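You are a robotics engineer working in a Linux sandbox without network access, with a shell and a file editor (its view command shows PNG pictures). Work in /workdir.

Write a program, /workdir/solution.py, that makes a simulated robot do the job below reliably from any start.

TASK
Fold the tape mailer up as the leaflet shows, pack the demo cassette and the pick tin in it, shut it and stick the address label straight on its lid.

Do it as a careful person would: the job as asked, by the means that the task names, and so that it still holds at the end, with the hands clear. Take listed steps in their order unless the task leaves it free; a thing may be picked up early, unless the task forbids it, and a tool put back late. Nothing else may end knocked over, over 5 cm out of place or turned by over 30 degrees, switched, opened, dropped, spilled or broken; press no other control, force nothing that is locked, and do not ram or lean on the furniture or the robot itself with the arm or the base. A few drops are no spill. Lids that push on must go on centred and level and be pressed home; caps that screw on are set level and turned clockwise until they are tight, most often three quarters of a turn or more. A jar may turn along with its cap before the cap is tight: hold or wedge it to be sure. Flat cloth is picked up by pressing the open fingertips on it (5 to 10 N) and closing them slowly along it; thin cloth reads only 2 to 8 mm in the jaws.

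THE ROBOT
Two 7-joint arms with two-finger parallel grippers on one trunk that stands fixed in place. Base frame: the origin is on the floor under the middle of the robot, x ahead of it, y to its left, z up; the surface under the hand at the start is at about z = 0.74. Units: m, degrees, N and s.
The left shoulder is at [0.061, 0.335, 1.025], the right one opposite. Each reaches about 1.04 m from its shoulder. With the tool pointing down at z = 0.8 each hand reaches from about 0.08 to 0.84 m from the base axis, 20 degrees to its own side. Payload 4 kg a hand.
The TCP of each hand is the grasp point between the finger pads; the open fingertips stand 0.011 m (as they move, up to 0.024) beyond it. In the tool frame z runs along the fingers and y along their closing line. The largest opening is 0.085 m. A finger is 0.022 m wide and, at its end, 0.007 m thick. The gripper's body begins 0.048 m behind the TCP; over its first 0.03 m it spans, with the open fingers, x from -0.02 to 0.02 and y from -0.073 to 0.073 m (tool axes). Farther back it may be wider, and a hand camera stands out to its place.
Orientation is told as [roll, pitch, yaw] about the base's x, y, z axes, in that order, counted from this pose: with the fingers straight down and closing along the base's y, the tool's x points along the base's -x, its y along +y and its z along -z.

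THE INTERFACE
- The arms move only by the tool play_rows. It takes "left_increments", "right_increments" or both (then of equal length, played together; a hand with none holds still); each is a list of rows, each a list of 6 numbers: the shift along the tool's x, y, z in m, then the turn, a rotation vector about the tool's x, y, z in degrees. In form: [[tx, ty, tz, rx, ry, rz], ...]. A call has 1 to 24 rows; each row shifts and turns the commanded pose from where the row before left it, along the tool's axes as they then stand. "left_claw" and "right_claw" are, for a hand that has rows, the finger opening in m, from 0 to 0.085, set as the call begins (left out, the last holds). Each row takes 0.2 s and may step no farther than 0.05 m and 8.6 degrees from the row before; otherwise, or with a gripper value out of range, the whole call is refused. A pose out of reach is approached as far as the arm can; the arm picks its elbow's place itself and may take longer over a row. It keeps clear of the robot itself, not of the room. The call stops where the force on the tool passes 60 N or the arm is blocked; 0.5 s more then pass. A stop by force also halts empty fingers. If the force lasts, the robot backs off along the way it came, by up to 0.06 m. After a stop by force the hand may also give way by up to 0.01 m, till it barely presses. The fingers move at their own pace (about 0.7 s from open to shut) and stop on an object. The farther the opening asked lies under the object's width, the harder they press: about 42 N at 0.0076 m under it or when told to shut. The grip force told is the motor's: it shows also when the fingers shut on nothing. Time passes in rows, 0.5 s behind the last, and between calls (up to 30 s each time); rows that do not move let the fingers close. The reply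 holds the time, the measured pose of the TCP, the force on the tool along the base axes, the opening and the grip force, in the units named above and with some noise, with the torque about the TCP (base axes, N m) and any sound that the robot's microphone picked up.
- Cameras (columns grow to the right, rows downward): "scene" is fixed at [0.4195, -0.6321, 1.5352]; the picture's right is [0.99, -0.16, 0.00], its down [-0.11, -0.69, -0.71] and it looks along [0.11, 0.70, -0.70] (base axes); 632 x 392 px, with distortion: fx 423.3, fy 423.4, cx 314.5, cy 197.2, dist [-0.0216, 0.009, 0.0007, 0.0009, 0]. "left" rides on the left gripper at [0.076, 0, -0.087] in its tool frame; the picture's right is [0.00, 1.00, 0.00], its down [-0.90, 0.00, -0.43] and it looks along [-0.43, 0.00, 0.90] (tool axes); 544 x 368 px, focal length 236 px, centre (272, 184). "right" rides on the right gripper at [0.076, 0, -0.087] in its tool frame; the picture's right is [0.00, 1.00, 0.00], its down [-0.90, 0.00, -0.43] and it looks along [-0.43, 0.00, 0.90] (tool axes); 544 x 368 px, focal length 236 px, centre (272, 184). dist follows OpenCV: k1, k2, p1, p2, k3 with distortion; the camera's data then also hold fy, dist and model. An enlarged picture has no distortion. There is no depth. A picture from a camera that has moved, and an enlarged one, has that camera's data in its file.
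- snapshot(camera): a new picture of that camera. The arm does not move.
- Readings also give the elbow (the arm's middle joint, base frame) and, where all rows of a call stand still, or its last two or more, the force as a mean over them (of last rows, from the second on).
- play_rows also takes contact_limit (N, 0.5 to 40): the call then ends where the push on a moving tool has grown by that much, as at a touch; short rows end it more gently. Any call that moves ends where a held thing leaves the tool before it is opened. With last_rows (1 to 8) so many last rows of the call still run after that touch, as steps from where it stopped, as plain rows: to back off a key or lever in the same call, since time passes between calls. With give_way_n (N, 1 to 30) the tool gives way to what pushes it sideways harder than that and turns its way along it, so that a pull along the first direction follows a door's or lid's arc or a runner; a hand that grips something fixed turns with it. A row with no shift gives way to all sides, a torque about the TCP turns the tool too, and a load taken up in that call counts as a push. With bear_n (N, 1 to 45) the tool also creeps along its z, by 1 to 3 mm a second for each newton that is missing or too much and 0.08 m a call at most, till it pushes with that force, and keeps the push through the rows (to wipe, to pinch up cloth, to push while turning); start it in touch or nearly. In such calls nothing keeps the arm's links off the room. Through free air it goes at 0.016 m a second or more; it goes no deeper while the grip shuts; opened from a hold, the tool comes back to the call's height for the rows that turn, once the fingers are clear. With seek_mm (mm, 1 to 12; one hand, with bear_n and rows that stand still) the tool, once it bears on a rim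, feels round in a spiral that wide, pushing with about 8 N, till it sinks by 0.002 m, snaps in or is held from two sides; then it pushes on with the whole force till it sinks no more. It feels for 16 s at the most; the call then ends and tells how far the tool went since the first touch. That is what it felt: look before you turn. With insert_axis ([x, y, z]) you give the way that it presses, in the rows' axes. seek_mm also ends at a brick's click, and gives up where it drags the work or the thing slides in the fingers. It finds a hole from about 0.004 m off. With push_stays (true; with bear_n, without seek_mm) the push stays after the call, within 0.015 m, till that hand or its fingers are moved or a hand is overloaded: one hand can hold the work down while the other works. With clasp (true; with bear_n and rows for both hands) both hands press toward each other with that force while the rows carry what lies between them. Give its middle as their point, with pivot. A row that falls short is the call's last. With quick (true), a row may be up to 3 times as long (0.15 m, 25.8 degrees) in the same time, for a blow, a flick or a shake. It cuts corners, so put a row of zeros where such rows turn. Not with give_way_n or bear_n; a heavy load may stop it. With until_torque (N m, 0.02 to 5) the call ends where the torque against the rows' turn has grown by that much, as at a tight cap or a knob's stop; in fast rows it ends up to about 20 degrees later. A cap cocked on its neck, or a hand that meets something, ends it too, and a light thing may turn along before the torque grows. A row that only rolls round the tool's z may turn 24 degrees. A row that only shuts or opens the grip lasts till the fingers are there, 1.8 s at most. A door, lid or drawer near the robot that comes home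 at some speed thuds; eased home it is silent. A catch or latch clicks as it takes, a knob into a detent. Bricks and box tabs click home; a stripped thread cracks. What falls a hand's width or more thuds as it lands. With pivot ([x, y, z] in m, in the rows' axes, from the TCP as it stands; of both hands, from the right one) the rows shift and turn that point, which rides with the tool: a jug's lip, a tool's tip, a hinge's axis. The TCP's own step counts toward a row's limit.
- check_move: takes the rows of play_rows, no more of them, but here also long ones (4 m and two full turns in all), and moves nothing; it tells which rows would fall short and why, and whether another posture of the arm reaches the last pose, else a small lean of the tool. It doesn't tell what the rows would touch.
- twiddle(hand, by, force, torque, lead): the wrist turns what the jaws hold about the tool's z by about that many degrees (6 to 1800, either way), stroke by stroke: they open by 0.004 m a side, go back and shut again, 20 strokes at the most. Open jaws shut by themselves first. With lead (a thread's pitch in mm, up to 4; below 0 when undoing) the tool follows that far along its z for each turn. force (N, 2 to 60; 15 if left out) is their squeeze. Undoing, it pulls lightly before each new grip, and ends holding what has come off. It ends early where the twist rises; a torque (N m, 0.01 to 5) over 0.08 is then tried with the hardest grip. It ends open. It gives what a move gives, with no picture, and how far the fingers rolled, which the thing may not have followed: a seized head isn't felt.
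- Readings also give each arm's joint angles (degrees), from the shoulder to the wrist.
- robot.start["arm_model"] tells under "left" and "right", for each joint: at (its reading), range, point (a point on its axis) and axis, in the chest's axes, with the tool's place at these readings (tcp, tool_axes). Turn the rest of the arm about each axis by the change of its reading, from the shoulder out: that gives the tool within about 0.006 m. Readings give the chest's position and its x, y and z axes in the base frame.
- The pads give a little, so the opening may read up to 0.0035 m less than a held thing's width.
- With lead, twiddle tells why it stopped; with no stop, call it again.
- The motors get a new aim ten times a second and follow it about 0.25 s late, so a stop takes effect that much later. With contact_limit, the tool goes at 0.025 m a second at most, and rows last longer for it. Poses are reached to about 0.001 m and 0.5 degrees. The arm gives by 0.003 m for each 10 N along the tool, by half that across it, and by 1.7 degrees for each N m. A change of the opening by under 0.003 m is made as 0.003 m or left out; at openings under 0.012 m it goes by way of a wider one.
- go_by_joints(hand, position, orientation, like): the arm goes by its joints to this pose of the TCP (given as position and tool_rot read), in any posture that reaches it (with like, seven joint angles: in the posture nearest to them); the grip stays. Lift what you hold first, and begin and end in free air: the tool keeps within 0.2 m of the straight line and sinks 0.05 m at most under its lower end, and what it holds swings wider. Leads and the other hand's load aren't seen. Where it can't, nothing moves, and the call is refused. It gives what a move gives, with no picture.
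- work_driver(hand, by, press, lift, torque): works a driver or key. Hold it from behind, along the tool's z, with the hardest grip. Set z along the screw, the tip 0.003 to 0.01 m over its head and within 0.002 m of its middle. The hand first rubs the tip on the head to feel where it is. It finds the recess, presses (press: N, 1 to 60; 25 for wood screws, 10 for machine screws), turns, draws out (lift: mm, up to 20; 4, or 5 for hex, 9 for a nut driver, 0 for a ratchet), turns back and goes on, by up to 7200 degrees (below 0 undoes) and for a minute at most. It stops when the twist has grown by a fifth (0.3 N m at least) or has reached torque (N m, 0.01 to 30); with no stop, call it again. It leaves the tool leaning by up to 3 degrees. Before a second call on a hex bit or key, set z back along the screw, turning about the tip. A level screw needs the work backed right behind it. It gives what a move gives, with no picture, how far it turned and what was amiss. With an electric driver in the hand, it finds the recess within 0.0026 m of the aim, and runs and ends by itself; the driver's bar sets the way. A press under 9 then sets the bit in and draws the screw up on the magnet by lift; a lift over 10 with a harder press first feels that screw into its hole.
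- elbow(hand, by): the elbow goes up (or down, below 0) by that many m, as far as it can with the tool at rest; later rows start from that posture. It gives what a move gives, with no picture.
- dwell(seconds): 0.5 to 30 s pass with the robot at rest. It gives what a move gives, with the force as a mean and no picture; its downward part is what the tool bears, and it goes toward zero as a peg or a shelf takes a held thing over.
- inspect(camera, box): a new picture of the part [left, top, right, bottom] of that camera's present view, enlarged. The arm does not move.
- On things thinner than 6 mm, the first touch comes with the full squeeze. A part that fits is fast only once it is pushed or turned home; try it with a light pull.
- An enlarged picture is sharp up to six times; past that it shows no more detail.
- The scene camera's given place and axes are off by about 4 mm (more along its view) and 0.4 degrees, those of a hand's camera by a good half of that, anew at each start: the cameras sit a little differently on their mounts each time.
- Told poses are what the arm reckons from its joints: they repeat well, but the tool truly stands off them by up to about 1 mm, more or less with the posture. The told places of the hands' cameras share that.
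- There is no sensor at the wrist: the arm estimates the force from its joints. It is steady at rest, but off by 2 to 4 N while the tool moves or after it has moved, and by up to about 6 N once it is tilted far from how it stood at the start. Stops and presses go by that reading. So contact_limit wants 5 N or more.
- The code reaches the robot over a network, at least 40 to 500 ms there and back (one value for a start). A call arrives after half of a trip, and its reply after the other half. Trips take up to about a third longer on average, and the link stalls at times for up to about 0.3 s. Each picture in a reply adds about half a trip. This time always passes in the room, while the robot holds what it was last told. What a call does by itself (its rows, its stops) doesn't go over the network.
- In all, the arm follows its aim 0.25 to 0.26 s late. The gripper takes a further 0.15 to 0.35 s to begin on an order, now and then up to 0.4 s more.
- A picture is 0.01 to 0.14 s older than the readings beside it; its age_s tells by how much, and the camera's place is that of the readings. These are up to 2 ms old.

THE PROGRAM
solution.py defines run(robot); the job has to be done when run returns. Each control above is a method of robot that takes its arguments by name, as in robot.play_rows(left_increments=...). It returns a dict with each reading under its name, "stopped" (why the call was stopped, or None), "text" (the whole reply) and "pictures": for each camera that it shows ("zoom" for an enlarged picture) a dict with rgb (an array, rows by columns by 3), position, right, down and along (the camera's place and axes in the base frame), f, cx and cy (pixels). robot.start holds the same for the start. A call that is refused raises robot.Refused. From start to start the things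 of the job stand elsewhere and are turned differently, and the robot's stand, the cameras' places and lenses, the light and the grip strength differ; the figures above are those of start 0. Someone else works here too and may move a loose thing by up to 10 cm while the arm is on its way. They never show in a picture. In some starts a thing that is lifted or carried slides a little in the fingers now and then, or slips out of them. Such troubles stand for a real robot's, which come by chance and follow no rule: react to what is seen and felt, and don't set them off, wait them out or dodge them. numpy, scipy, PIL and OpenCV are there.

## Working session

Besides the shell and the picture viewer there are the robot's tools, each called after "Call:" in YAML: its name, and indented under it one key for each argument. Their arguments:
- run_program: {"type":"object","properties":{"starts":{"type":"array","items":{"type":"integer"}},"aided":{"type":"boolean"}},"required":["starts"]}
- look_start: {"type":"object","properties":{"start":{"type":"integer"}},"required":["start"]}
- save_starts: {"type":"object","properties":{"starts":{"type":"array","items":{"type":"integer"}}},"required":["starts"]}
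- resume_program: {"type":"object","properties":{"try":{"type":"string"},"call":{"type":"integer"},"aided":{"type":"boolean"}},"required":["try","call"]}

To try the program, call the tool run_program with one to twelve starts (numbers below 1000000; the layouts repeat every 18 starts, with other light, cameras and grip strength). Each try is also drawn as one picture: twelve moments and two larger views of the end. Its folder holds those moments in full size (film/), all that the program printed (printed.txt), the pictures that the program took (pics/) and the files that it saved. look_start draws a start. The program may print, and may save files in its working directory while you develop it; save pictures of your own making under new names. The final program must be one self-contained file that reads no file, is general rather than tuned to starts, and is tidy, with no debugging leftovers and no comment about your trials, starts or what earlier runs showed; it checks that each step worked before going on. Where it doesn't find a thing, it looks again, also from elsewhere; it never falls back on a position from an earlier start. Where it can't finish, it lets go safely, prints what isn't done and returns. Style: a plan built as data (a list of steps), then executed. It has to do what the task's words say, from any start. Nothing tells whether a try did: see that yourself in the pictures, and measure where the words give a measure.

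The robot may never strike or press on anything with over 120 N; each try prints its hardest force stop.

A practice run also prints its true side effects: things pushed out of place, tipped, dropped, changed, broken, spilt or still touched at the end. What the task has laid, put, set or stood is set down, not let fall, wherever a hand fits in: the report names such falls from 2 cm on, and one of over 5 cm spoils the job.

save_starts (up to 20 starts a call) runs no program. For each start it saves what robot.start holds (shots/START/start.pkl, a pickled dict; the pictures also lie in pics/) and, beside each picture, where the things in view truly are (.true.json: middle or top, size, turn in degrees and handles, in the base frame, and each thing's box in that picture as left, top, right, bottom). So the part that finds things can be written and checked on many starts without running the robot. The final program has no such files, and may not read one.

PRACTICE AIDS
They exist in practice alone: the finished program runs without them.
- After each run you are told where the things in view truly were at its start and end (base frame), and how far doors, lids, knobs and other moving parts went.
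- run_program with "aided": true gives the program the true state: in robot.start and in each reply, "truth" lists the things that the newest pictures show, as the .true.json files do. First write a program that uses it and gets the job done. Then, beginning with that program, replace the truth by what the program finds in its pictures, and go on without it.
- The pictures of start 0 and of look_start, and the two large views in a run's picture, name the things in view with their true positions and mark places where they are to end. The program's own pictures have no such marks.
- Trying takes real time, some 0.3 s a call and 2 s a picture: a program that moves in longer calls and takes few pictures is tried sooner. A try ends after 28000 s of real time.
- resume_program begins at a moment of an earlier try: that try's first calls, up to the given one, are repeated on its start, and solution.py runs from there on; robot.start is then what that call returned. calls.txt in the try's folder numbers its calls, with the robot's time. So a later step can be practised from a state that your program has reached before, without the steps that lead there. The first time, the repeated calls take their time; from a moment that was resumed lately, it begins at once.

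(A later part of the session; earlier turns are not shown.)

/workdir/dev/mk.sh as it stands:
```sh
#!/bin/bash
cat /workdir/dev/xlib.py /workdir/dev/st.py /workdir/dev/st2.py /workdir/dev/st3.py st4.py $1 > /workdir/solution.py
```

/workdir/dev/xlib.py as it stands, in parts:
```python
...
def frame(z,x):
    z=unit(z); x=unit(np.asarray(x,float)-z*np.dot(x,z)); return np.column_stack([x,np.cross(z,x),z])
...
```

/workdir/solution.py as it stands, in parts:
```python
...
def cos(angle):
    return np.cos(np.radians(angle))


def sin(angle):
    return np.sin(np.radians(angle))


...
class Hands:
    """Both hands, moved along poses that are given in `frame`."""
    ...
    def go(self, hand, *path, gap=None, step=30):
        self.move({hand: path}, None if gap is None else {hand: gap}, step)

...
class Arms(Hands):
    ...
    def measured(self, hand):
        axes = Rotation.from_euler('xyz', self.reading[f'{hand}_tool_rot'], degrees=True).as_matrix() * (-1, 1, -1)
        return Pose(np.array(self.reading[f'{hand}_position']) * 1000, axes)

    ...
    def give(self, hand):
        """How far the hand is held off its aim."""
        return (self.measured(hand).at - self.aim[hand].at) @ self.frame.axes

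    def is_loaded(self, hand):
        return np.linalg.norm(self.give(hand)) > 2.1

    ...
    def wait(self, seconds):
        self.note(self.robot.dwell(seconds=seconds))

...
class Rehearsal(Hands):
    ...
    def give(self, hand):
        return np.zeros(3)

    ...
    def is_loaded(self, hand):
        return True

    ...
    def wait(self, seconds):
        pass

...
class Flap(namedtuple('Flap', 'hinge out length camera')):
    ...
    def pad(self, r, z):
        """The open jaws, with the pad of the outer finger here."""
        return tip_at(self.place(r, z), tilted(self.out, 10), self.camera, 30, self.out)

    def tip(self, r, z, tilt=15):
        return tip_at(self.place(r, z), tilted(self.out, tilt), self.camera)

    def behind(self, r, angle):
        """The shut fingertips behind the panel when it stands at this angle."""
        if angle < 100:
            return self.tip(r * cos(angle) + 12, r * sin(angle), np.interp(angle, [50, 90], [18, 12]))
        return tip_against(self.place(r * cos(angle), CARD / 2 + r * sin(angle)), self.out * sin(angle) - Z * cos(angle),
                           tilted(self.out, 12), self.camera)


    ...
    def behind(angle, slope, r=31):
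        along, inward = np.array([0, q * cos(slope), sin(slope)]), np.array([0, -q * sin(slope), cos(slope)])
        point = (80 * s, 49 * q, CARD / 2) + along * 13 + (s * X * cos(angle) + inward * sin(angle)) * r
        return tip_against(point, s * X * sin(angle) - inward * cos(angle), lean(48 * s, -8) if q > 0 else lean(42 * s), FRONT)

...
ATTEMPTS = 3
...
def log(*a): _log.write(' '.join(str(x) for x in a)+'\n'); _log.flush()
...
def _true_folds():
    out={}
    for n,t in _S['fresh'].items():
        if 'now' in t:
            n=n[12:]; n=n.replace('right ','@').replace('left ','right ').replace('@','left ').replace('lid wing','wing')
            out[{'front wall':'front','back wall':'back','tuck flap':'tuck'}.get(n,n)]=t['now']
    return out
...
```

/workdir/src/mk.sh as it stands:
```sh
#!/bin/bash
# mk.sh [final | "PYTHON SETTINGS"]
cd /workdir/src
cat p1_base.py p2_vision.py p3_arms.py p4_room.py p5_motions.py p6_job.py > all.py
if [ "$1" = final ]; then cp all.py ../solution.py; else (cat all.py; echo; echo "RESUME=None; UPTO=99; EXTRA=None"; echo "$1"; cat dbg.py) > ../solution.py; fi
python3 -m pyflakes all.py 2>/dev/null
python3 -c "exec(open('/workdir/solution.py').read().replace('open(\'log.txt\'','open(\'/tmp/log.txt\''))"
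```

```bash
cd /workdir/src; cat > x0.py <<'E'
def probe(arms,hand,tag,hinges=('front',),cam=None):
    if isinstance(arms,Rehearsal): return
    _S['fresh']={}; r=arms.robot.snapshot(camera=cam or hand); r['pictures'][cam or hand]['rgb']; tf=_true_folds(); m=_S['fresh'].get('tape mailer')
    g=(arms.measured(hand).at-arms.aim[hand].at)@arms.frame.axes
    log('   P',tag,'give',g,'F',np.array(arms.reading[hand+'_force'])@arms.frame.axes,[round(tf.get(h,np.nan),1) for h in hinges],'' if m is None else ((np.array(m['centre'])*1000-arms.frame.origin)@arms.frame.axes)[:2])
E
cat > x2.py <<'E'
UPTO=2; ATTEMPTS=1
_h2=Hands.hold
Hands.hold=lambda s,h,p,d:_h2(s,h,p,26)
def tip_up(arms, hand, flap, push):
    if isinstance(arms,Rehearsal): return True
    push+=3.5
    length = flap.length; P=partial(probe,arms,hand)
    arms.go(hand, flap.pad(length + 8, 9))
    arms.go(hand, flap.pad(length + 7, -2), step=6)
    flap = flap._replace(hinge=flap.hinge + Z * np.clip(arms.give(hand)[2] - 3.5, -2, 1))
    arms.go(hand, flap.pad(length + 7, -0.5), flap.pad(length - 5, -0.5), step=4)
    flap = flap._replace(hinge=flap.hinge + flap.out * np.clip(arms.give(hand) @ flap.out - 3.4, -3, 3))
    for angle, less in ((2, 0), (6, 0), (10, 0), (15, 0), (21, 0), (28, 1), (35, 2), (43, 3)):
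        arms.go(hand,flap.pad((length - push + less) * cos(angle), (length - push + less) * sin(angle) + min(angle / 10, 2) - 0.5)); P(angle)
    came = arms.is_loaded(hand)
    arms.go(hand, flap.pad(length * cos(43) + 6, length * sin(43) + 3), flap.pad(length + 8, length * sin(43))); P('released')
    return came
def crease_front_wall(arms, folds, hand, flap):
    P=partial(probe,arms,hand,hinges=('front','left front ear'))
    arms.go(hand, flap.tip(72, 130), flap.tip(72, 64), flap.tip(72, 13), gap=0)
    path = [flap.behind(45, angle) for angle in (30, 45, 60, 75, 90, 102, 116, 130, 142, 153)]
    arms.go(hand, *path[:5]); P(90)
    arms.go(hand, *path[5:8]); P(130)
    arms.go(hand, *path[8:]); P(153)
    arms.wait(4); P('4s')
    arms.wait(6); P('10s')
    for k in (-3,-4,-5,-6,-7): arms.go(hand,path[k]); P('back%d'%k)
    arms.go(hand, flap.tip(30, 48)); P('off')
    arms.go(hand, flap.tip(30, 130)); P('up')
E
./mk.sh "$(cat x0.py x2.py)"; cat mk.sh | head -0; grep -n "^UPTO\|^RESUME" ../solution.py
```

```text
1662:RESUME=None; UPTO=99; EXTRA=None
1668:UPTO=2; ATTEMPTS=1
```

```bash
cd /workdir/src; sed -i 's/^def crease_front_wall(/def _c(/' x2.py; echo 'crease_front_wall.__code__=_c.__code__' >> x2.py; ./mk.sh "$(cat x0.py x2.py)"
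```

```text
(no output)
```

Call:
run_program:
  starts: [38,41,44,9]
  aided: true

```text
start 38: the program ran to its end; ended at 125 s after 92 calls; force stops 0; side effects: none; picture: runs/077_start38/film.png
truly, at the start (base frame, m): tape mailer middle [0.472, 0.202, 0.742], turned -119.0 degrees; demo cassette middle [0.554, 0.484, 0.786], turned -57.0 degrees; tape mailer inside top [0.475, 0.2, 0.743], turned -119.0 degrees; pick tin middle [0.496, 0.445, 0.76], turned -57.0 degrees; address label middle [0.497, -0.214, 0.816], turned -98.0 degrees; tape mailer right inner wall middle [0.388, 0.052, 0.742], turned to -0.0 degrees (shut 90.0, open 0.0); tape mailer right wall top middle [0.403, 0.078, 0.742], turned to -0.0 degrees (shut 90.0, open 0.0); order board middle [0.529, 0.467, 0.752], turned -57.0 degrees; tape mailer right outer wall middle [0.418, 0.105, 0.742], turned to -0.0 degrees (shut 90.0, open 0.0); tape mailer right back ear middle [0.488, 0.077, 0.742], turned to -0.0 degrees (shut 90.0, open 0.0); tape mailer right front ear middle [0.357, 0.15, 0.742], turned to 0.0 degrees (shut 90.0, open 0.0); red synthesizer lead middle [0.696, 0.615, 0.75]; tape mailer right lid wing middle [0.559, 0.048, 0.742], turned to 0.0 degrees (shut 90.0, open 0.0); tape mailer left inner wall middle [0.555, 0.352, 0.741], turned to -0.0 degrees (shut 90.0, open 0.0); yellow synthesizer lead middle [0.697, 0.673, 0.75]; tape mailer back wall middle [0.539, 0.165, 0.742], turned to -0.0 degrees (shut 90.0, open 0.0)
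truly, at the end (base frame, m): tape mailer middle [0.473, 0.201, 0.742], turned -119.0 degrees; demo cassette middle [0.555, 0.484, 0.786], turned -56.0 degrees; tape mailer inside top [0.476, 0.199, 0.743], turned -119.0 degrees; pick tin middle [0.496, 0.445, 0.76], turned -56.0 degrees; address label middle [0.497, -0.214, 0.816], turned -98.0 degrees; tape mailer left front ear middle [0.468, 0.319, 0.765], turned to -12.9 degrees (shut 90.0, open 0.0); tape mailer right inner wall middle [0.389, 0.051, 0.742], turned to -0.0 degrees (shut 90.0, open 0.0); tape mailer right front ear middle [0.369, 0.144, 0.765], turned to -12.9 degrees (shut 90.0, open 0.0); tape mailer right wall top middle [0.403, 0.077, 0.742], turned to -0.0 degrees (shut 90.0, open 0.0); tape mailer right outer wall middle [0.418, 0.104, 0.742], turned to 0.0 degrees (shut 90.0, open 0.0); tape mailer front wall middle [0.422, 0.229, 0.767], turned to 70.9 degrees (shut 90.0, open 0.0); tape mailer right back ear middle [0.489, 0.076, 0.742], turned to 0.0 degrees (shut 90.0, open 0.0); tape mailer left outer wall middle [0.527, 0.298, 0.742], turned to 0.0 degrees (shut 90.0, open 0.0); tape mailer left wall top middle [0.542, 0.325, 0.742], turned to -0.1 degrees (shut 90.0, open 0.0); tape mailer left inner wall middle [0.556, 0.351, 0.742], turned to -0.0 degrees (shut 90.0, open 0.0); order board middle [0.53, 0.467, 0.752], turned -56.0 degrees
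truly, parts that move: tape mailer right inner wall turns from 90 (shut) to 0 (open) degrees: -0 at the start, -0 to -0 on the way, -0 at the end; tape mailer right wall top turns from 90 (shut) to 0 (open) degrees: -0 at the start, -0 to -0 on the way, -0 at the end; tape mailer right outer wall turns from 90 (shut) to 0 (open) degrees: -0 at the start, -0 to -0 on the way, 0 at the end; tape mailer right back ear turns from 90 (shut) to 0 (open) degrees: -0 at the start, -0 to -0 on the way, 0 at the end; tape mailer right front ear turns from 90 (shut) to 0 (open) degrees: 0 at the start, -27.9 to 0 on the way, -12.9 at the end; tape mailer right lid wing turns from 90 (shut) to 0 (open) degrees: 0 at the start, 0 to 0 on the way, -0 at the end; tape mailer left inner wall turns from 90 (shut) to 0 (open) degrees: -0 at the start, -0 to -0 on the way, -0 at the end; tape mailer back wall turns from 90 (shut) to 0 (open) degrees: -0 at the start, -0 to 0.1 on the way, 0.1 at the end
Gave up (it did not work in 1 attempts). Not done: stand the front wall up; lift the back wall; stand the back wall up; turn the left ears in; roll the left side over its ears; turn the right ears in; roll the right side over its ears; pack the cassette; pack the pick tin; turn the left wing in; turn the right wing in; bend the tuck flap; shut the lid; stick the label on

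start 41: the program ran to its end; ended at 128 s after 92 calls; force stops 0; side effects: none; picture: runs/077_start41/film.png
truly, at the start (base frame, m): tape mailer middle [0.489, 0.198, 0.741], turned -128.0 degrees; demo cassette middle [0.524, 0.427, 0.786], turned -116.0 degrees; tape mailer inside top [0.492, 0.196, 0.743], turned -128.0 degrees; pick tin middle [0.461, 0.457, 0.76], turned -116.0 degrees; address label middle [0.522, -0.27, 0.816], turned -59.0 degrees; tape mailer right inner wall middle [0.383, 0.063, 0.741], turned to -0.0 degrees (shut 90.0, open 0.0); tape mailer right wall top middle [0.401, 0.087, 0.741], turned to -0.0 degrees (shut 90.0, open 0.0); tape mailer right outer wall middle [0.42, 0.111, 0.741], turned to -0.0 degrees (shut 90.0, open 0.0); order board middle [0.497, 0.44, 0.751], turned -116.0 degrees; tape mailer right back ear middle [0.485, 0.072, 0.741], turned to 0.0 degrees (shut 90.0, open 0.0); tape mailer right front ear middle [0.368, 0.165, 0.741], turned to -0.0 degrees (shut 90.0, open 0.0); tape mailer left front ear middle [0.493, 0.324, 0.741], turned to -0.0 degrees (shut 90.0, open 0.0); tape mailer right lid wing middle [0.551, 0.032, 0.741], turned to 0.0 degrees (shut 90.0, open 0.0); tape mailer left inner wall middle [0.596, 0.333, 0.741], turned to -0.0 degrees (shut 90.0, open 0.0); tape mailer left wall top middle [0.577, 0.31, 0.741], turned to -0.0 degrees (shut 90.0, open 0.0); tape mailer left outer wall middle [0.558, 0.285, 0.741], turned to -0.0 degrees (shut 90.0, open 0.0)
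truly, at the end (base frame, m): tape mailer middle [0.49, 0.197, 0.742], turned -129.0 degrees; demo cassette middle [0.524, 0.427, 0.786], turned -116.0 degrees; tape mailer inside top [0.493, 0.195, 0.743], turned -129.0 degrees; pick tin middle [0.461, 0.457, 0.76], turned -116.0 degrees; address label middle [0.522, -0.27, 0.816], turned -59.0 degrees; tape mailer right inner wall middle [0.383, 0.063, 0.742], turned to -0.0 degrees (shut 90.0, open 0.0); tape mailer right wall top middle [0.401, 0.087, 0.742], turned to -0.0 degrees (shut 90.0, open 0.0); tape mailer left front ear middle [0.505, 0.314, 0.765], turned to -16.3 degrees (shut 90.0, open 0.0); tape mailer right front ear middle [0.379, 0.158, 0.765], turned to -16.3 degrees (shut 90.0, open 0.0); tape mailer right outer wall middle [0.421, 0.111, 0.742], turned to 0.0 degrees (shut 90.0, open 0.0); tape mailer front wall middle [0.446, 0.233, 0.768], turned to 72.4 degrees (shut 90.0, open 0.0); tape mailer right back ear middle [0.485, 0.071, 0.742], turned to 0.0 degrees (shut 90.0, open 0.0); order board middle [0.497, 0.44, 0.751], turned -116.0 degrees; tape mailer right lid wing middle [0.551, 0.03, 0.742], turned to -0.0 degrees (shut 90.0, open 0.0); tape mailer left outer wall middle [0.56, 0.284, 0.742], turned to 0.1 degrees (shut 90.0, open 0.0); tape mailer left wall top middle [0.579, 0.308, 0.742], turned to -0.0 degrees (shut 90.0, open 0.0)
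truly, parts that move: tape mailer right inner wall turns from 90 (shut) to 0 (open) degrees: -0 at the start, -0 to -0 on the way, -0 at the end; tape mailer right wall top turns from 90 (shut) to 0 (open) degrees: -0 at the start, -0 to -0 on the way, -0 at the end; tape mailer right outer wall turns from 90 (shut) to 0 (open) degrees: -0 at the start, -0 to -0 on the way, 0 at the end; tape mailer right back ear turns from 90 (shut) to 0 (open) degrees: 0 at the start, 0 to 0 on the way, 0 at the end; tape mailer right front ear turns from 90 (shut) to 0 (open) degrees: -0 at the start, -34.2 to -0 on the way, -16.3 at the end; tape mailer left front ear turns from 90 (shut) to 0 (open) degrees: -0 at the start, -34.2 to -0 on the way, -16.3 at the end; tape mailer right lid wing turns from 90 (shut) to 0 (open) degrees: 0 at the start, 0 to 0 on the way, -0 at the end; tape mailer left inner wall turns from 90 (shut) to 0 (open) degrees: -0 at the start, -0 to -0 on the way, -0 at the end
Gave up (it did not work in 1 attempts). Not done: stand the front wall up; lift the back wall; stand the back wall up; turn the left ears in; roll the left side over its ears; turn the right ears in; roll the right side over its ears; pack the cassette; pack the pick tin; turn the left wing in; turn the right wing in; bend the tuck flap; shut the lid; stick the label on

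start 44: the program ran to its end; ended at 107 s after 92 calls; force stops 0; side effects: none; picture: runs/077_start44/film.png
truly, at the start (base frame, m): tape mailer middle [0.634, -0.029, 0.741], turned -89.0 degrees; demo cassette middle [0.735, 0.334, 0.786], turned 46.0 degrees; tape mailer inside top [0.638, -0.029, 0.743], turned -89.0 degrees; pick tin middle [0.785, 0.284, 0.76], turned 46.0 degrees; address label middle [0.589, -0.359, 0.816], turned -82.0 degrees; tape mailer right front ear middle [0.561, -0.131, 0.741], turned to -0.0 degrees (shut 90.0, open 0.0); tape mailer right inner wall middle [0.637, -0.201, 0.741], turned to -0.0 degrees (shut 90.0, open 0.0); label feeder middle [0.644, -0.351, 0.777], turned -82.0 degrees; tape mailer right wall top middle [0.636, -0.171, 0.741], turned to -0.0 degrees (shut 90.0, open 0.0); tape mailer right outer wall middle [0.636, -0.14, 0.741], turned to -0.0 degrees (shut 90.0, open 0.0); tape mailer left inner wall middle [0.632, 0.143, 0.741], turned to -0.0 degrees (shut 90.0, open 0.0); tape mailer left front ear middle [0.558, 0.071, 0.741], turned to -0.0 degrees (shut 90.0, open 0.0); tape mailer left wall top middle [0.632, 0.113, 0.741], turned to -0.0 degrees (shut 90.0, open 0.0); tape mailer front wall middle [0.558, -0.03, 0.741], turned to 0.0 degrees (shut 90.0, open 0.0); tape mailer left outer wall middle [0.633, 0.082, 0.741], turned to -0.0 degrees (shut 90.0, open 0.0); tape mailer right back ear middle [0.711, -0.129, 0.741], turned to 0.0 degrees (shut 90.0, open 0.0)
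truly, at the end (base frame, m): tape mailer middle [0.634, -0.028, 0.742], turned -89.0 degrees; demo cassette middle [0.735, 0.334, 0.786], turned 46.0 degrees; tape mailer inside top [0.638, -0.028, 0.743], turned -89.0 degrees; pick tin middle [0.785, 0.284, 0.76], turned 46.0 degrees; address label middle [0.589, -0.359, 0.816], turned -82.0 degrees; tape mailer left front ear middle [0.571, 0.071, 0.765], turned to -13.3 degrees (shut 90.0, open 0.0); tape mailer right front ear middle [0.575, -0.13, 0.765], turned to -13.3 degrees (shut 90.0, open 0.0); tape mailer left inner wall middle [0.631, 0.144, 0.742], turned to -0.0 degrees (shut 90.0, open 0.0); tape mailer left wall top middle [0.631, 0.114, 0.742], turned to -0.0 degrees (shut 90.0, open 0.0); tape mailer right inner wall middle [0.638, -0.2, 0.742], turned to -0.0 degrees (shut 90.0, open 0.0); tape mailer right wall top middle [0.637, -0.17, 0.742], turned to -0.0 degrees (shut 90.0, open 0.0); tape mailer left outer wall middle [0.632, 0.083, 0.742], turned to 0.1 degrees (shut 90.0, open 0.0); tape mailer right outer wall middle [0.637, -0.139, 0.742], turned to 0.0 degrees (shut 90.0, open 0.0); tape mailer front wall middle [0.577, -0.029, 0.767], turned to 71.7 degrees (shut 90.0, open 0.0); label feeder middle [0.644, -0.351, 0.777], turned -82.0 degrees; tape mailer left back ear middle [0.707, 0.075, 0.742], turned to 0.1 degrees (shut 90.0, open 0.0)
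truly, parts that move: tape mailer right front ear turns from 90 (shut) to 0 (open) degrees: -0 at the start, -28.8 to -0 on the way, -13.3 at the end; tape mailer right inner wall turns from 90 (shut) to 0 (open) degrees: -0 at the start, -0 to -0 on the way, -0 at the end; tape mailer right wall top turns from 90 (shut) to 0 (open) degrees: -0 at the start, -0 to -0 on the way, -0 at the end; tape mailer right outer wall turns from 90 (shut) to 0 (open) degrees: -0 at the start, -0 to -0 on the way, 0 at the end; tape mailer left inner wall turns from 90 (shut) to 0 (open) degrees: -0 at the start, -0 to -0 on the way, -0 at the end; tape mailer left front ear turns from 90 (shut) to 0 (open) degrees: -0 at the start, -28.8 to -0 on the way, -13.3 at the end; tape mailer left wall top turns from 90 (shut) to 0 (open) degrees: -0 at the start, -0 to -0 on the way, -0 at the end; tape mailer front wall turns from 90 (shut) to 0 (open) degrees: 0 at the start, 0 to 147.1 on the way, 71.7 at the end
Gave up (it did not work in 1 attempts). Not done: stand the front wall up; lift the back wall; stand the back wall up; turn the left ears in; roll the left side over its ears; turn the right ears in; roll the right side over its ears; pack the cassette; pack the pick tin; turn the left wing in; turn the right wing in; bend the tuck flap; shut the lid; stick the label on

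start 9: the program ran to its end; ended at 107 s after 92 calls; force stops 0; side effects: none; picture: runs/077_start9/film.png
truly, at the start (base frame, m): tape mailer middle [0.494, 0.085, 0.741], turned 153.0 degrees; demo cassette middle [0.575, 0.369, 0.786], turned 9.0 degrees; tape mailer inside top [0.492, 0.082, 0.743], turned 153.0 degrees; pick tin middle [0.587, 0.3, 0.76], turned 9.0 degrees; address label middle [0.46, -0.27, 0.816], turned -75.0 degrees; order board middle [0.58, 0.339, 0.751], turned 9.0 degrees; tape mailer right front ear middle [0.438, 0.198, 0.741], turned to -0.0 degrees (shut 90.0, open 0.0); tape mailer front wall middle [0.529, 0.153, 0.741], turned to 0.0 degrees (shut 90.0, open 0.0); tape mailer lid middle [0.426, -0.05, 0.741], turned to -0.0 degrees (shut 90.0, open 0.0); tape mailer left lid wing middle [0.507, -0.091, 0.741], turned to 0.0 degrees (shut 90.0, open 0.0); tape mailer tuck flap middle [0.393, -0.113, 0.741], turned to -0.0 degrees (shut 90.0, open 0.0); tape mailer left front ear middle [0.618, 0.107, 0.741], turned to -0.0 degrees (shut 90.0, open 0.0); label feeder middle [0.513, -0.256, 0.777], turned -75.0 degrees; tape mailer back wall middle [0.46, 0.017, 0.741], turned to -0.0 degrees (shut 90.0, open 0.0); tape mailer right outer wall middle [0.395, 0.136, 0.741], turned to -0.0 degrees (shut 90.0, open 0.0); tape mailer left back ear middle [0.55, -0.027, 0.741], turned to 0.0 degrees (shut 90.0, open 0.0)
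truly, at the end (base frame, m): tape mailer middle [0.494, 0.085, 0.742], turned 153.0 degrees; demo cassette middle [0.575, 0.369, 0.786], turned 9.0 degrees; tape mailer inside top [0.492, 0.081, 0.743], turned 153.0 degrees; pick tin middle [0.587, 0.3, 0.76], turned 9.0 degrees; address label middle [0.46, -0.27, 0.816], turned -75.0 degrees; tape mailer right front ear middle [0.431, 0.184, 0.765], turned to -12.3 degrees (shut 90.0, open 0.0); tape mailer lid middle [0.426, -0.051, 0.742], turned to -0.0 degrees (shut 90.0, open 0.0); tape mailer tuck flap middle [0.394, -0.114, 0.742], turned to -0.0 degrees (shut 90.0, open 0.0); tape mailer right lid wing middle [0.344, -0.01, 0.742], turned to -0.0 degrees (shut 90.0, open 0.0); tape mailer right wall top middle [0.367, 0.148, 0.742], turned to -0.0 degrees (shut 90.0, open 0.0); tape mailer left lid wing middle [0.508, -0.092, 0.742], turned to -0.0 degrees (shut 90.0, open 0.0); tape mailer right inner wall middle [0.34, 0.162, 0.742], turned to -0.0 degrees (shut 90.0, open 0.0); tape mailer back wall middle [0.46, 0.016, 0.742], turned to 0.1 degrees (shut 90.0, open 0.0); tape mailer right outer wall middle [0.395, 0.135, 0.742], turned to 0.0 degrees (shut 90.0, open 0.0); tape mailer front wall middle [0.519, 0.135, 0.768], turned to 73.5 degrees (shut 90.0, open 0.0); tape mailer right back ear middle [0.37, 0.063, 0.742], turned to 0.0 degrees (shut 90.0, open 0.0)
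truly, parts that move: tape mailer right front ear turns from 90 (shut) to 0 (open) degrees: -0 at the start, -27.4 to -0 on the way, -12.3 at the end; tape mailer front wall turns from 90 (shut) to 0 (open) degrees: 0 at the start, 0 to 146.1 on the way, 73.5 at the end; tape mailer lid turns from 90 (shut) to 0 (open) degrees: -0 at the start, -0 to -0 on the way, -0 at the end; tape mailer left lid wing turns from 90 (shut) to 0 (open) degrees: 0 at the start, 0 to 0 on the way, -0 at the end; tape mailer tuck flap turns from 90 (shut) to 0 (open) degrees: -0 at the start, -0 to -0 on the way, -0 at the end; tape mailer left front ear turns from 90 (shut) to 0 (open) degrees: -0 at the start, -27.4 to -0 on the way, -12.3 at the end; tape mailer back wall turns from 90 (shut) to 0 (open) degrees: -0 at the start, -0 to 0.2 on the way, 0.1 at the end; tape mailer right outer wall turns from 90 (shut) to 0 (open) degrees: -0 at the start, -0 to -0 on the way, 0 at the end
Gave up (it did not work in 1 attempts). Not done: stand the front wall up; lift the back wall; stand the back wall up; turn the left ears in; roll the left side over its ears; turn the right ears in; roll the right side over its ears; pack the cassette; pack the pick tin; turn the left wing in; turn the right wing in; bend the tuck flap; shut the lid; stick the label on
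```

```bash
cd /workdir; for s in 9 41; do echo == $s; grep -v "find#\|survey\|edge\|PRINT" runs/077_start$s/log.txt | sed 's/  */ /g' | cut -c1-130; done; for s in 38 44; do echo == $s; grep  " P [0-9r]" runs/077_start$s/log.txt | head -9| sed 's/  */ /g' | cut -c1-130; done
```

```text
== 9
STEP 0 find the things on the table call 0 t=0/0
STEP 1 lift the front wall call 15 t=15/33
 play c15 cost 0.15
 hold r F [-0. 0.9 37.3] aim off [ 3.2 11.5 -26. ]
 glance#5 c21 q0.86 (495 86 153) err [-0.7 -0.3] 0.1 
 give l [ 0.1 -1.3 3.9]
 give l [-0.4 -3. 2.3]
 P 2 give [-0.5 -8.1 0.4] F [ -0.3 -11.8 0.3] [0.0] [0.7 0.3]
 P 6 give [-0.2 -8. -0.2] F [ -0.7 -11.4 -1.5] [3.1] [0.2 1.2]
 P 10 give [-0.4 -8.1 -0.9] F [ -0.7 -12. -1.9] [6.0] [0.2 1.2]
 P 15 give [-0.2 -8. -0.4] F [ 0.3 -11.4 -1.3] [11.0] [0.2 1.2]
 P 21 give [-0.1 -8.2 -0.3] F [ 0.1 -12.3 -1.7] [16.5] [0.2 1.2]
 P 28 give [-0.2 -7.5 -0.3] F [ -1.3 -10.7 -1. ] [22.8] [0.2 1.2]
 P 35 give [-0.1 -6.9 -0.3] F [ -0.2 -10.2 -0.6] [28.9] [0.2 1.2]
 P 43 give [-0.1 -6.2 0.5] F [-0.2 -8.7 0.9] [36.8] [0.2 1.2]
 give l [-0.1 -6.2 0.5]
 P released give [ 0.1 -0. 0.6] F [ 0.4 0.1 -0.9] [13.4] [0.2 1.2]
 look#6 c53 q0.95 (494 85 153) err [-0.4 -0.1] 0.4 front=37/38
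STEP 2 stand the front wall up call 53 t=57/128
 play c53 cost 0.15
 hold r F [ 0.1 -0.5 39.3] aim off [ 4.9 11.3 -26. ]
 glance#7 c59 q0.82 (494 85 153) err [ 0.3 -0.3] 0.4 
 P 90 give [ 0.8 -0.4 0.7] F [ 0.5 -1.5 1.4] [88.1, 0.0] [-0.3 0.3]
 P 130 give [ 0.2 -0.8 0.4] F [-0.4 -3.4 0. ] [127.4, 0.0] [-0.3 0.3]
 P 153 give [ 0.4 -5.1 5.9] F [ 2.8 -7.2 10.1] [143.0, -16.6] [-0.3 0.3]
 P 4s give [ 0.1 -3.3 3.6] F [ 1.7 -5.9 6.3] [145.8, -26.2] [-0.3 0.3]
 P 10s give [ 0.1 -3.1 3.4] F [ 1.4 -5.5 5.9] [146.1, -27.4] [-0.3 0.3]
 P back-3 give [0.6 0.2 0.3] F [-0.8 -1.3 -0.9] [128.4, -12.3] [-0.3 0.3]
 P back-4 give [ 0.6 0.9 -0.3] F [ 0.7 -0.2 0.5] [113.9, -12.3] [-0.3 0.3]
 P back-5 give [0.3 1. 0.7] F [-0.4 -0.2 3.4] [99.7, -12.3] [-0.3 0.3]
 P back-6 give [0.2 0.6 3.6] F [1.6 0. 7.3] [87.5, -12.3] [-0.3 0.3]
 P back-7 give [0.2 0.4 2.7] F [ 3.3 -1.3 5.9] [74.6, -12.3] [-0.3 0.3]
 P off give [ 0.9 1.2 -1. ] F [ 0. 0.6 -1.3] [73.5, -12.3] [-0.3 0.3]
 P up give [ 0.2 0.9 -0.4] F [-0.2 -0.4 -1.2] [73.5, nan] [-0.3 0.3]
 look#8 c92 q0.91 (494 84 153) err [-0.6 0.5] 0.4 front=73/74 LfrontE=0/-12
END call 92 real 228
== 41
STEP 0 find the things on the table call 0 t=0/0
STEP 1 lift the front wall call 15 t=19/40
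 play c15 cost 0.61
 hold r F [-0. 0.5 31.6] aim off [ 11.3 -0.2 -26. ]
 glance#5 c21 q0.87 (489 197 -128) err [0.5 0.4] -0.3 
 give l [ 1.3 -0.7 3.5]
 give l [ 1.3 -3.9 1.7]
 P 2 give [ 1.3 -8.3 -0. ] F [ -1.8 -12.5 2.2] [0.0] [-0.5 -0.4]
 P 6 give [ 0.9 -8.3 -2.7] F [ -2.2 -12.7 -2.1] [0.9] [-0.5 -0.4]
 P 10 give [ 1. -8.5 -2.8] F [ -1.7 -12.2 -2.2] [4.3] [-0.5 -0.4]
 P 15 give [ 1.2 -8.4 -2.4] F [ -1.3 -12. -2.7] [9.4] [-0.5 -0.4]
 P 21 give [ 1.1 -8.8 -2.6] F [ -2.3 -12.1 -2.7] [14.7] [-1.1 0.4]
 P 28 give [ 1. -7.9 -2.5] F [ -2.5 -12.8 -1.9] [20.6] [-1.1 0.4]
 P 35 give [ 1.1 -7.4 -1.4] F [ -1.1 -11.1 -0.7] [27.7] [-1.1 0.4]
 P 43 give [ 1. -6.6 -0.8] F [ -0.7 -11.7 1.4] [35.5] [-1.1 0.4]
 give l [ 1. -6.6 -0.8]
 P released give [1.4 0.1 0.2] F [ 0.5 1.6 -1.9] [12.9] [-1.1 0.4]
 look#6 c53 q0.89 (489 196 -129) err [1.6 0.5] -0.5 front=39/38
STEP 2 stand the front wall up call 53 t=71/153
 play c53 cost 0.64
 hold r F [-0.8 -0.4 26.6] aim off [ 12.4 -1.1 -26. ]
 glance#7 c59 q0.82 (490 196 -128) err [1.5 0.8] -0.5 
 P 90 give [-0.8 -0.3 0.7] F [ 0.9 -4.4 -0.8] [89.0, 0.0] [-1.5 -0.8]
 P 130 give [-1. -1.3 -0.5] F [ 1.4 -3.6 -1.5] [128.4, 0.0] [-1.5 -0.8]
 P 153 give [-1. -4.3 4.5] F [ 2.2 -12.9 11.7] [145.7, -23.4] [-1.5 -0.8]
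 P 4s give [-1.1 -2. 1.8] F [ 1.7 -8.9 6.4] [147.9, -32.4] [-0.7 -0.2]
 P 10s give [-1.1 -1.5 1.6] F [ 1.5 -8. 5.6] [148.2, -34.2] [-0.7 -0.2]
 P back-3 give [-0.9 0. -0.1] F [-0.2 -0.3 -0.8] [128.1, -16.3] [-0.7 -0.2]
 P back-4 give [-0.8 -0.2 -0.4] F [ 0.1 -0.3 -0.3] [112.7, -16.3] [-0.7 -0.2]
 P back-5 give [-0.9 0.4 0.3] F [1. 0.4 1. ] [98.4, -16.3] [-0.7 -0.2]
 P back-6 give [-0.9 0.8 3. ] F [ 0.3 -0.1 6.7] [87.5, -16.3] [-0.7 -0.2]
 P back-7 give [-1. 0.1 1.8] F [ 0.7 -1.7 4.8] [73.7, nan] [-0.7 -0.2]
 P off give [-0.5 0.2 -0.7] F [-0.1 0.1 -1.7] [72.4, nan] [-0.7 -0.2]
 P up give [-0.3 -0.2 -0.3] F [ 0.2 0.7 -2. ] [72.4, nan] [-0.7 -0.2]
 look#8 c92 q0.80 (490 196 -129) err [0.8 0.7] 0.1 front=72/72 LfrontE=0/-16 RfrontE=0/-16
END call 92 real 278
== 38
 P 2 give [ 0.1 -7.9 0.4] F [ -1.5 -12.8 8.3] [0.0] [0.3 0.2]
 P 6 give [-0. -8.1 -2.1] F [ -1.3 -12.3 0.5] [1.3] [0.3 0.2]
 P 10 give [ 0.3 -8.3 -2.4] F [ -3.4 -11.7 -0.1] [4.5] [0.3 0.2]
 P 15 give [-0. -8.2 -3.1] F [ -2.3 -11.8 0.8] [8.5] [0.3 0.2]
 P 21 give [ 0.2 -8.5 -2.5] F [ -2.2 -13.2 -0.3] [14.1] [0.3 0.2]
 P 28 give [ 0.2 -8.3 -2.8] F [ -1.8 -11.7 0.2] [19.9] [0.3 0.2]
 P 35 give [ 0.4 -7.6 -2. ] F [ -1.5 -11.7 2.3] [26.6] [0.3 0.2]
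 P 43 give [ 0.3 -7.5 -1.9] F [ -2.2 -10.8 1.5] [33.8] [0.3 0.2]
 P released give [ 0.1 -0.8 0.3] F [ 1.2 1.5 -0.6] [11.8] [0.3 0.2]
== 44
 P 2 give [-1. -8.6 -0. ] F [ 0.6 -11.9 4. ] [0.0] [-1.2 0.3]
 P 6 give [-1. -8.5 -2.8] F [ 0.1 -11.7 -1.1] [0.7] [-1.2 0.3]
 P 10 give [-0.7 -8.6 -3.4] F [ -1.9 -11.7 -0.1] [3.8] [-1.2 0.3]
 P 15 give [-0.8 -8.9 -3. ] F [ 0.1 -10.8 -2.8] [8.5] [-1.2 0.3]
 P 21 give [-0.7 -8.7 -3. ] F [ 0.2 -12.6 -1.2] [13.9] [-1.2 1.3]
 P 28 give [-0.7 -8.7 -3.3] F [ -0.4 -11.9 -0.8] [19.6] [-1.2 1.3]
 P 35 give [-0.6 -8.2 -2.7] F [ -0.4 -11. -0.3] [26.3] [-1.2 1.3]
 P 43 give [-0.4 -8. -2.1] F [ 0. -11.6 2.2] [34.2] [-1.2 1.3]
 P released give [ 0.2 -0.8 0.2] F [-0.5 -0.4 -1.4] [11.6] [-1.2 1.3]
```

```bash
cd /workdir
sed -n '/^STEP 3/,$p' runs/076_start49/log.txt | grep -v "give\|glance" | sed 's/  */ /g' | cut -c1-210
```

```text
STEP 3 lift the back wall call 96 t=131/264
 slide to [688. 36. 741.3] 98.0
 width right 2.7
 look#13 c104 q0.90 (603 42 70) err [-1.1 0.1] 0.2 front=85/? LfrontE=0/-11 RfrontE=-1/-11
 width left 2.7
 look#14 c112 q0.88 (677 44 96) err [-1.5 0.5] -0.6 front=86/? LfrontE=0/-11 RfrontE=-0/-11
 width left 2.7
 look#15 c120 q0.87 (687 37 98) err [-1.3 0.5] -0.3 front=86/? LfrontE=0/-11 RfrontE=0/-11
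 play c120 cost 0.57
 hold l F [ 1.5 -0.3 21.8] aim off [ 2.6 3.5 -15. ]
 width right 0.0
PRINT lift the back wall: the right jaws read 0.0 mm
 look#17 c155 q0.90 (688 40 99) err [-1. 0.4] -0.4 front=86/? back=-1/? lid=1/? tuck=15/? LfrontE=0/-11 RfrontE=0/-11
 play c155 cost 0.55
 hold l F [ 0. 0.9 20.7] aim off [ 3.8 5.1 -15. ]
 width right 2.7
 hold l F [-0.7 -0.5 18.1] aim off [ 2.7 6.8 -15. ]
 look#19 c180 q0.85 (689 39 99) err [-1.5 -0.1] -0.1 front=85/? back=35/? lid=-1/1 tuck=24/22 LfrontE=0/-11 RfrontE=1/-11
STEP 4 stand the back wall up call 180 t=260/540
 play c180 cost 0.35
 hold l F [ 0.7 0.6 18.5] aim off [ 3. 5.2 -15. ]
 look#20 c195 q0.82 (692 39 100) err [-1.7 0.3] 0.0 front=85/? back=81/? lid=1/1 tuck=25/25 LfrontE=0/-11 RfrontE=1/-11
STEP 5 turn the left ears in call 195 t=289/603
 slide to [520. -12. 741.3] 66.0
 width left 2.7
 look#21 c203 q0.82 (677 45 96) err [-1.1 0.7] -0.5 front=85/? back=80/? LfrontE=0/-11 RfrontE=1/-11
 width left 2.7
 look#22 c211 q0.81 (519 -11 66) err [-0.7 0.3] -0.3 front=85/? back=78/? LfrontE=0/-11 RfrontE=1/-11
 play c211 cost 1.61
 hold r F [-0.1 -0.2 18. ] aim off [ -6.1 3.7 -15. ]
 look#24 c234 q0.78 (519 -11 66) err [-1.6 0.2] -0.2 front=85/? back=81/? LfrontE=81/81 LbackE=82/80 RfrontE=1/-11
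STEP 6 roll the left side over its ears call 234 t=366/743
 slide to [508. 60. 741.3] 114.0
 width left 2.7
 look#25 c242 q0.86 (508 60 114) err [-0.7 0.2] 0.2 front=85/? back=79/? RfrontE=1/-11
 play c242 cost 0.45
 hold r F [-0.9 1.3 14.5] aim off [ -2.1 6.6 -15. ]
 width left 3.2
 TEXT 263 stopped in row 3 (left hand): the held thing left the tool; the commanded pose is now the measured one
 TEXT 278 stopped in row 2 (left hand): the held thing left the tool; the commanded pose is now the measured one
 look#27 c311 q0.87 (511 58 114) err [-1.2 -0.3] -0.5 front=81/? back=81/? LfrontE=81/89 LbackE=81/89 Louter=89/90 Ltop=90/71 Linner=91/108 RfrontE=1/-11
STEP 7 turn the right ears in call 311 t=473/954
 slide to [496. 96. 741.3] 74.0
 width left 9.2
 look#28 c319 q0.69 (512 80 70) err [-2.2 0.1] 0.2 front=80/? back=79/? Louter=89/51 Ltop=90/41 Linner=91/68 RfrontE=1/-11
 width left 2.7
PRINT turn the right ears in: the left jaws read 2.7 mm
 look#29 c330 q0.68 (501 45 70) err [-1.5 0.2] -0.5 front=76/? back=76/76 LbackE=81/77 Ltop=90/32 Linner=91/54 RfrontE=-12/-11 RbackE=-2/-2
 slide to [496. 96. 741.3] 74.0
 width left 2.7
PRINT turn the right ears in: the left jaws read 2.7 mm
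 look#30 c341 q0.72 (503 51 74) err [-1.3 0.2] 0.1 front=83/? back=75/? Louter=92/25 Ltop=90/41 Linner=91/68 RfrontE=-10/-11 RbackE=-1/-2
 slide to [496. 96. 741.3] 74.0
 width left 2.7
PRINT turn the right ears in: the left jaws read 2.7 mm
 look#31 c352 q0.71 (505 57 78) err [-1.3 -0. ] -0.4 front=83/? back=75/? Louter=92/24 Ltop=90/41 Linner=91/68 RfrontE=-10/-11 RbackE=-2/-2
PRINT Gave up (it did not work in 3 attempts). Not done: turn the right ears in; roll the right side over its ears; pack the cassette; pack the pick tin; turn the left wing in; turn the right wing in; bend the 
END call 352 real 1044
```

```bash
cd /workdir; ls runs/076_start49 | grep -v "pkl" ; tail -3 runs/076_start49/printed.txt | cut -c1-300; cat src/sim.py; nproc
```

```text
calls.txt
film
film.png
log.txt
pics
printed.txt
solution.py
turn the right ears in: the left jaws read 2.7 mm
turn the right ears in: the left jaws read 2.7 mm
Gave up (it did not work in 3 attempts). Not done: turn the right ears in; roll the right side over its ears; pack the cassette; pack the pick tin; turn the left wing in; turn the right wing in; bend the tuck flap; shut the lid; stick the label on
# offline dry run of the plan: ideal outcomes, true kinematics, fine collision model
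import sys,pickle,inspect,time,glob
exec(open('/workdir/src/all.py').read())
sys.path.insert(0,'/workdir/dev'); import col
np.set_printoptions(precision=0,suppress=True,linewidth=200)
class Kin:
    def __init__(s,m,chest=(0,0,1.0247)):
        s.at=np.array(m['at']); s.rng=np.array(m['range']); s.pt=np.array(m['point'])+chest; s.ax=np.array([unit(a) for a in m['axis']])
        s.tcp=np.array(m['tcp'])+chest; s.R=Rotation.from_matrix(np.array(m['tool_axes']).T).as_matrix()
    def fk(s,q):
        Rs=Rotation.from_rotvec(s.ax*np.radians(q-s.at)[:,None]).as_matrix()
        R=np.eye(3); t=np.zeros(3); P=[];A=[]
        for i in range(7):
            P.append(R@s.pt[i]+t); A.append(R@s.ax[i]); t=t+R@(s.pt[i]-Rs[i]@s.pt[i]); R=R@Rs[i]
        return R@s.tcp+t,R@s.R,np.array(P),np.array(A)
    def ik(s,p,R,q0,centre=0.15,it=14):
        q=np.array(q0,float); mid=s.rng.mean(1); half=(s.rng[:,1]-s.rng[:,0])/2
        for i in range(it):
            pc,Rc,P,A=s.fk(q); e=np.r_[p-pc,.3*Rotation.from_matrix(R@Rc.T).as_rotvec()]
            if np.abs(e).max()<3e-4 and i>3: break
            J=np.vstack([np.cross(A,pc-P).T,.3*A.T]); Ji=J.T@np.linalg.inv(J@J.T+1e-4*np.eye(6)); dq=Ji@e
            if i<it-5: dq+=(np.eye(7)-Ji@J)@(-centre*((q-mid)/half)**5)
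            dq*=min(1,.3/max(np.abs(dq).max(),1e-9)); q=np.clip(q+np.degrees(dq),s.rng[:,0],s.rng[:,1])
        return q,np.abs(e).max()
def fine(g): return [thinned(c,5) for c in col.hand(g)]
fine=lru_cache(None)(fine)
def card_cloud(frame,folds):
    out={}
    for (n,p),ax,o in zip(PANELS.items(),*panel_poses(frame,folds)):
        if n not in _PC: _PC[n]=col._poly(p.outline,3.5)[:,:2]
        out[n]=_PC[n]@ax[:,:2].T+o
    return out
_PC={}
def sh(h): return h.replace('left ','L').replace('right ','R').replace(' wall','').replace('wall ','').replace(' ear','E')
class Fake:
    class Refused(Exception): pass
    def __init__(s,start,verbose):
        s.start=dict(start); s.r=dict(start); s.kin={h:Kin(start['arm_model'][h]) for h in SIDE}; s.q={h:np.array(start[h+'_joint angles']) for h in SIDE}
        s.pose={}; s.gap=dict.fromkeys(SIDE,85); s.v=verbose; s.job=None; s.n=0; s.t=0; s.worst={}
        for h in SIDE:
            s.pose[h]=Pose(np.array(start[h+'_position'])*1000,Rotation.from_euler('xyz',start[h+'_tool_rot'],degrees=True).as_matrix()*(-1,1,-1))
    def reply(s):
        r={'stopped':None,'text':'click','time_s':s.t}
        for h in SIDE:
            r[h+'_position']=s.pose[h].at/1000; r[h+'_tool_rot']=Rotation.from_matrix(s.pose[h].axes*(-1,1,-1)).as_euler('xyz',degrees=True)
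            r[h+'_finger_gap']=s.gap[h]/1000; r[h+'_force']=[0,0,0]; r[h+'_joint angles']=s.q[h]
        return r
    def dwell(s,seconds): s.t+=seconds; return s.reply()
    def bad(s,k,v,where):
        if k not in s.worst or v<s.worst[k][0]: s.worst[k]=(v,where)
    def play_rows(s,**k):
        s.n+=1; job=s.job; hs=[h for h in SIDE if h+'_increments' in k]; N=len(k[hs[0]+'_increments']); s.t+=.2*N+.7
        fr=[f for f in inspect.stack(0) if f.function not in('play_rows','follow','move','go','jaws','pinch','press','relax')][0]; where='%s:%d'%(fr.function,fr.lineno)
        for h in hs:
            if h+'_claw' in k: s.gap[h]=k[h+'_claw']*1000
        near={}
        if job.mailer is not None:
            cl=card_cloud(job.mailer,job.folds); names=np.concatenate([[n]*len(c) for n,c in cl.items()]); tree=spatial.cKDTree(np.vstack(list(cl.values())))
        for i in range(N):
            for h in hs:
                r=np.array(k[h+'_increments'][i]); assert np.linalg.norm(r[:3])<=.05 and np.linalg.norm(r[3:])<=8.6
                p=s.pose[h]; s.pose[h]=p=Pose(p.at+p.axes@r[:3]*1000,p.axes@Rotation.from_rotvec(r[3:],degrees=True).as_matrix())
                s.q[h],e=s.kin[h].ik(p.at/1000,p.axes,s.q[h])
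                if e>.002: s.q[h],e=s.kin[h].ik(p.at/1000,p.axes,s.q[h],it=60)
                s.bad('ik',-e*1000,where+' '+h[0]+str(s.q[h]))
                L=np.linalg.norm(p.backed(WRIST).at-SHOULDER[h]); s.bad('far',730.5-L,where); s.bad('near',L-260,where)
                F,P=(c@p.axes.T+p.at for c in fine(round(s.gap[h]))); C=np.vstack([F,P])
                if job.room is not None:
                    ii=[np.clip(np.round((v-g[0])/6),0,len(g)-1).astype(int) for v,g in zip((C-Z*job.room.table).T,(Room.XS,Room.YS,Room.ZS))]
                    if fr.function not in('attempt','let_go') : s.bad('room',float(job.room.distance[ii[0],ii[1],ii[2]].min()),where)
                if s.v and job.mailer is not None and fr.function not in ('slide',):
                    for tag,c in(('f',F),('H',P)):
                        d,j=tree.query(c,distance_upper_bound=12); m=np.isfinite(d)
                        for dd,jj in zip(d[m],j[m]): kk=tag+':'+sh(names[jj]); near[kk]=min(near.get(kk,99),dd-1.2)
            a,b=(np.vstack(fine(round(s.gap[h])))@s.pose[h].axes.T+s.pose[h].at for h in SIDE)
            if i%2==0 or i==N-1: s.bad('hands',min(60,spatial.cKDTree(a).query(b[::2],distance_upper_bound=60)[0].min()),where)
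        if s.v and near and (s.v>1 or fr.function in('views_from','let_go','take','hover','hold_down','hold_corner','attempt','square_walls')): print('     ',where,hs,' '.join('%s=%.0f'%kv for kv in near.items()))
        return s.reply()
def dry(run,k0=1,verbose=0,k1=99):
    global find_thing,fit_top,shows
    num=int(run.split('start')[1])%18
    start=pickle.load(open('/workdir/shots/%d/start.pkl'%num,'rb')); R=Fake(start,verbose); job=Job(R); R.job=job
    st=pickle.load(open('/workdir/runs/%s/state%02d.pkl'%(run,k0),'rb'))
    job.view=lambda hand:None; job.glance=lambda:None
    job.arms.expect_width=lambda hand,a,b:R.gap.update({hand:(a+b)/2}) or job.arms.note(R.reply())
    job.arms.give=lambda hand:np.array([0,0,3.5])
    def look(hoped=None):
        job.folds.update(hoped or {})
        if hoped: 
            for n in('front','back'):
                if n in hoped:
                    for h in SIDE: job.folds[f'{h} {n} ear']=-8
        for back in (10,90)[:1+bool(hoped)]: job.views_of_mailer(back)
    job.look=look
    find_thing=lambda views,thing,*a:(job.things[thing],1); fit_top=lambda views,looks,size,top,*a:(top,1); shows=lambda *a:1
    joints={h:start[f'{h}_joint angles'][6] for h in SIDE}
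    for az in(172,90,0): job.views_from({h:tip_at((430,200*s,1060),Z,level(-s*np.sign(joints[h])*az)) for h,s in SIDE.items()})
    job.arms.frame=BASE; job.arms.move({h:[Pose(*p)] for h,p in st['aim'].items()})
    job.believe(st['values']); job.things={t:Frame(*v) for t,v in zip((TIN,CASSETTE,LABEL),st['things'])}
    job.room=Room.__new__(Room); job.room.__dict__.update(pickle.load(open(st['room'] if st['room'][0]=='/' else '/workdir/runs/%s/room.pkl'%run,'rb'))); job.room.distance=job.room.distance.astype(np.float32)
    sl=job.slide; pl=job.play; notes=[]
    def slide(goal): notes.append('>(%.0f %.0f %.0f)'%(*goal.origin[:2],goal.yaw)); sl(goal)
    def play(m): notes.append('c%.2f'%job.cost(Rehearsal(m,job.folds,{h:job.mailer.local(p) for h,p in job.arms.aim.items()}))); pl(m)
    job.slide=slide; job.play=play
    print('==',run,'edge',job.room.edge)
    for k,step in list(enumerate(PLAN))[k0:k1+1]:
        R.worst={}; notes.clear(); t0=time.time()
        if verbose: print(k,step.name)
        try: carry_out(job,step)
        except Failed as e: print('FAILED',e)
        lim={'ik':-2,'far':0.6,'near':3,'room':8,'hands':12}
        w=' '.join('%s=%.0f@%s'%(n,v,wh) for n,(v,wh) in R.worst.items() if v<lim[n])
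        print(' %2d'%k,*notes,w)
    print('  calls',R.n,'t %.0f'%R.t)
if __name__=='__main__':
    for r in sys.argv[2:]: dry(r,verbose=int(sys.argv[1]))
2
```

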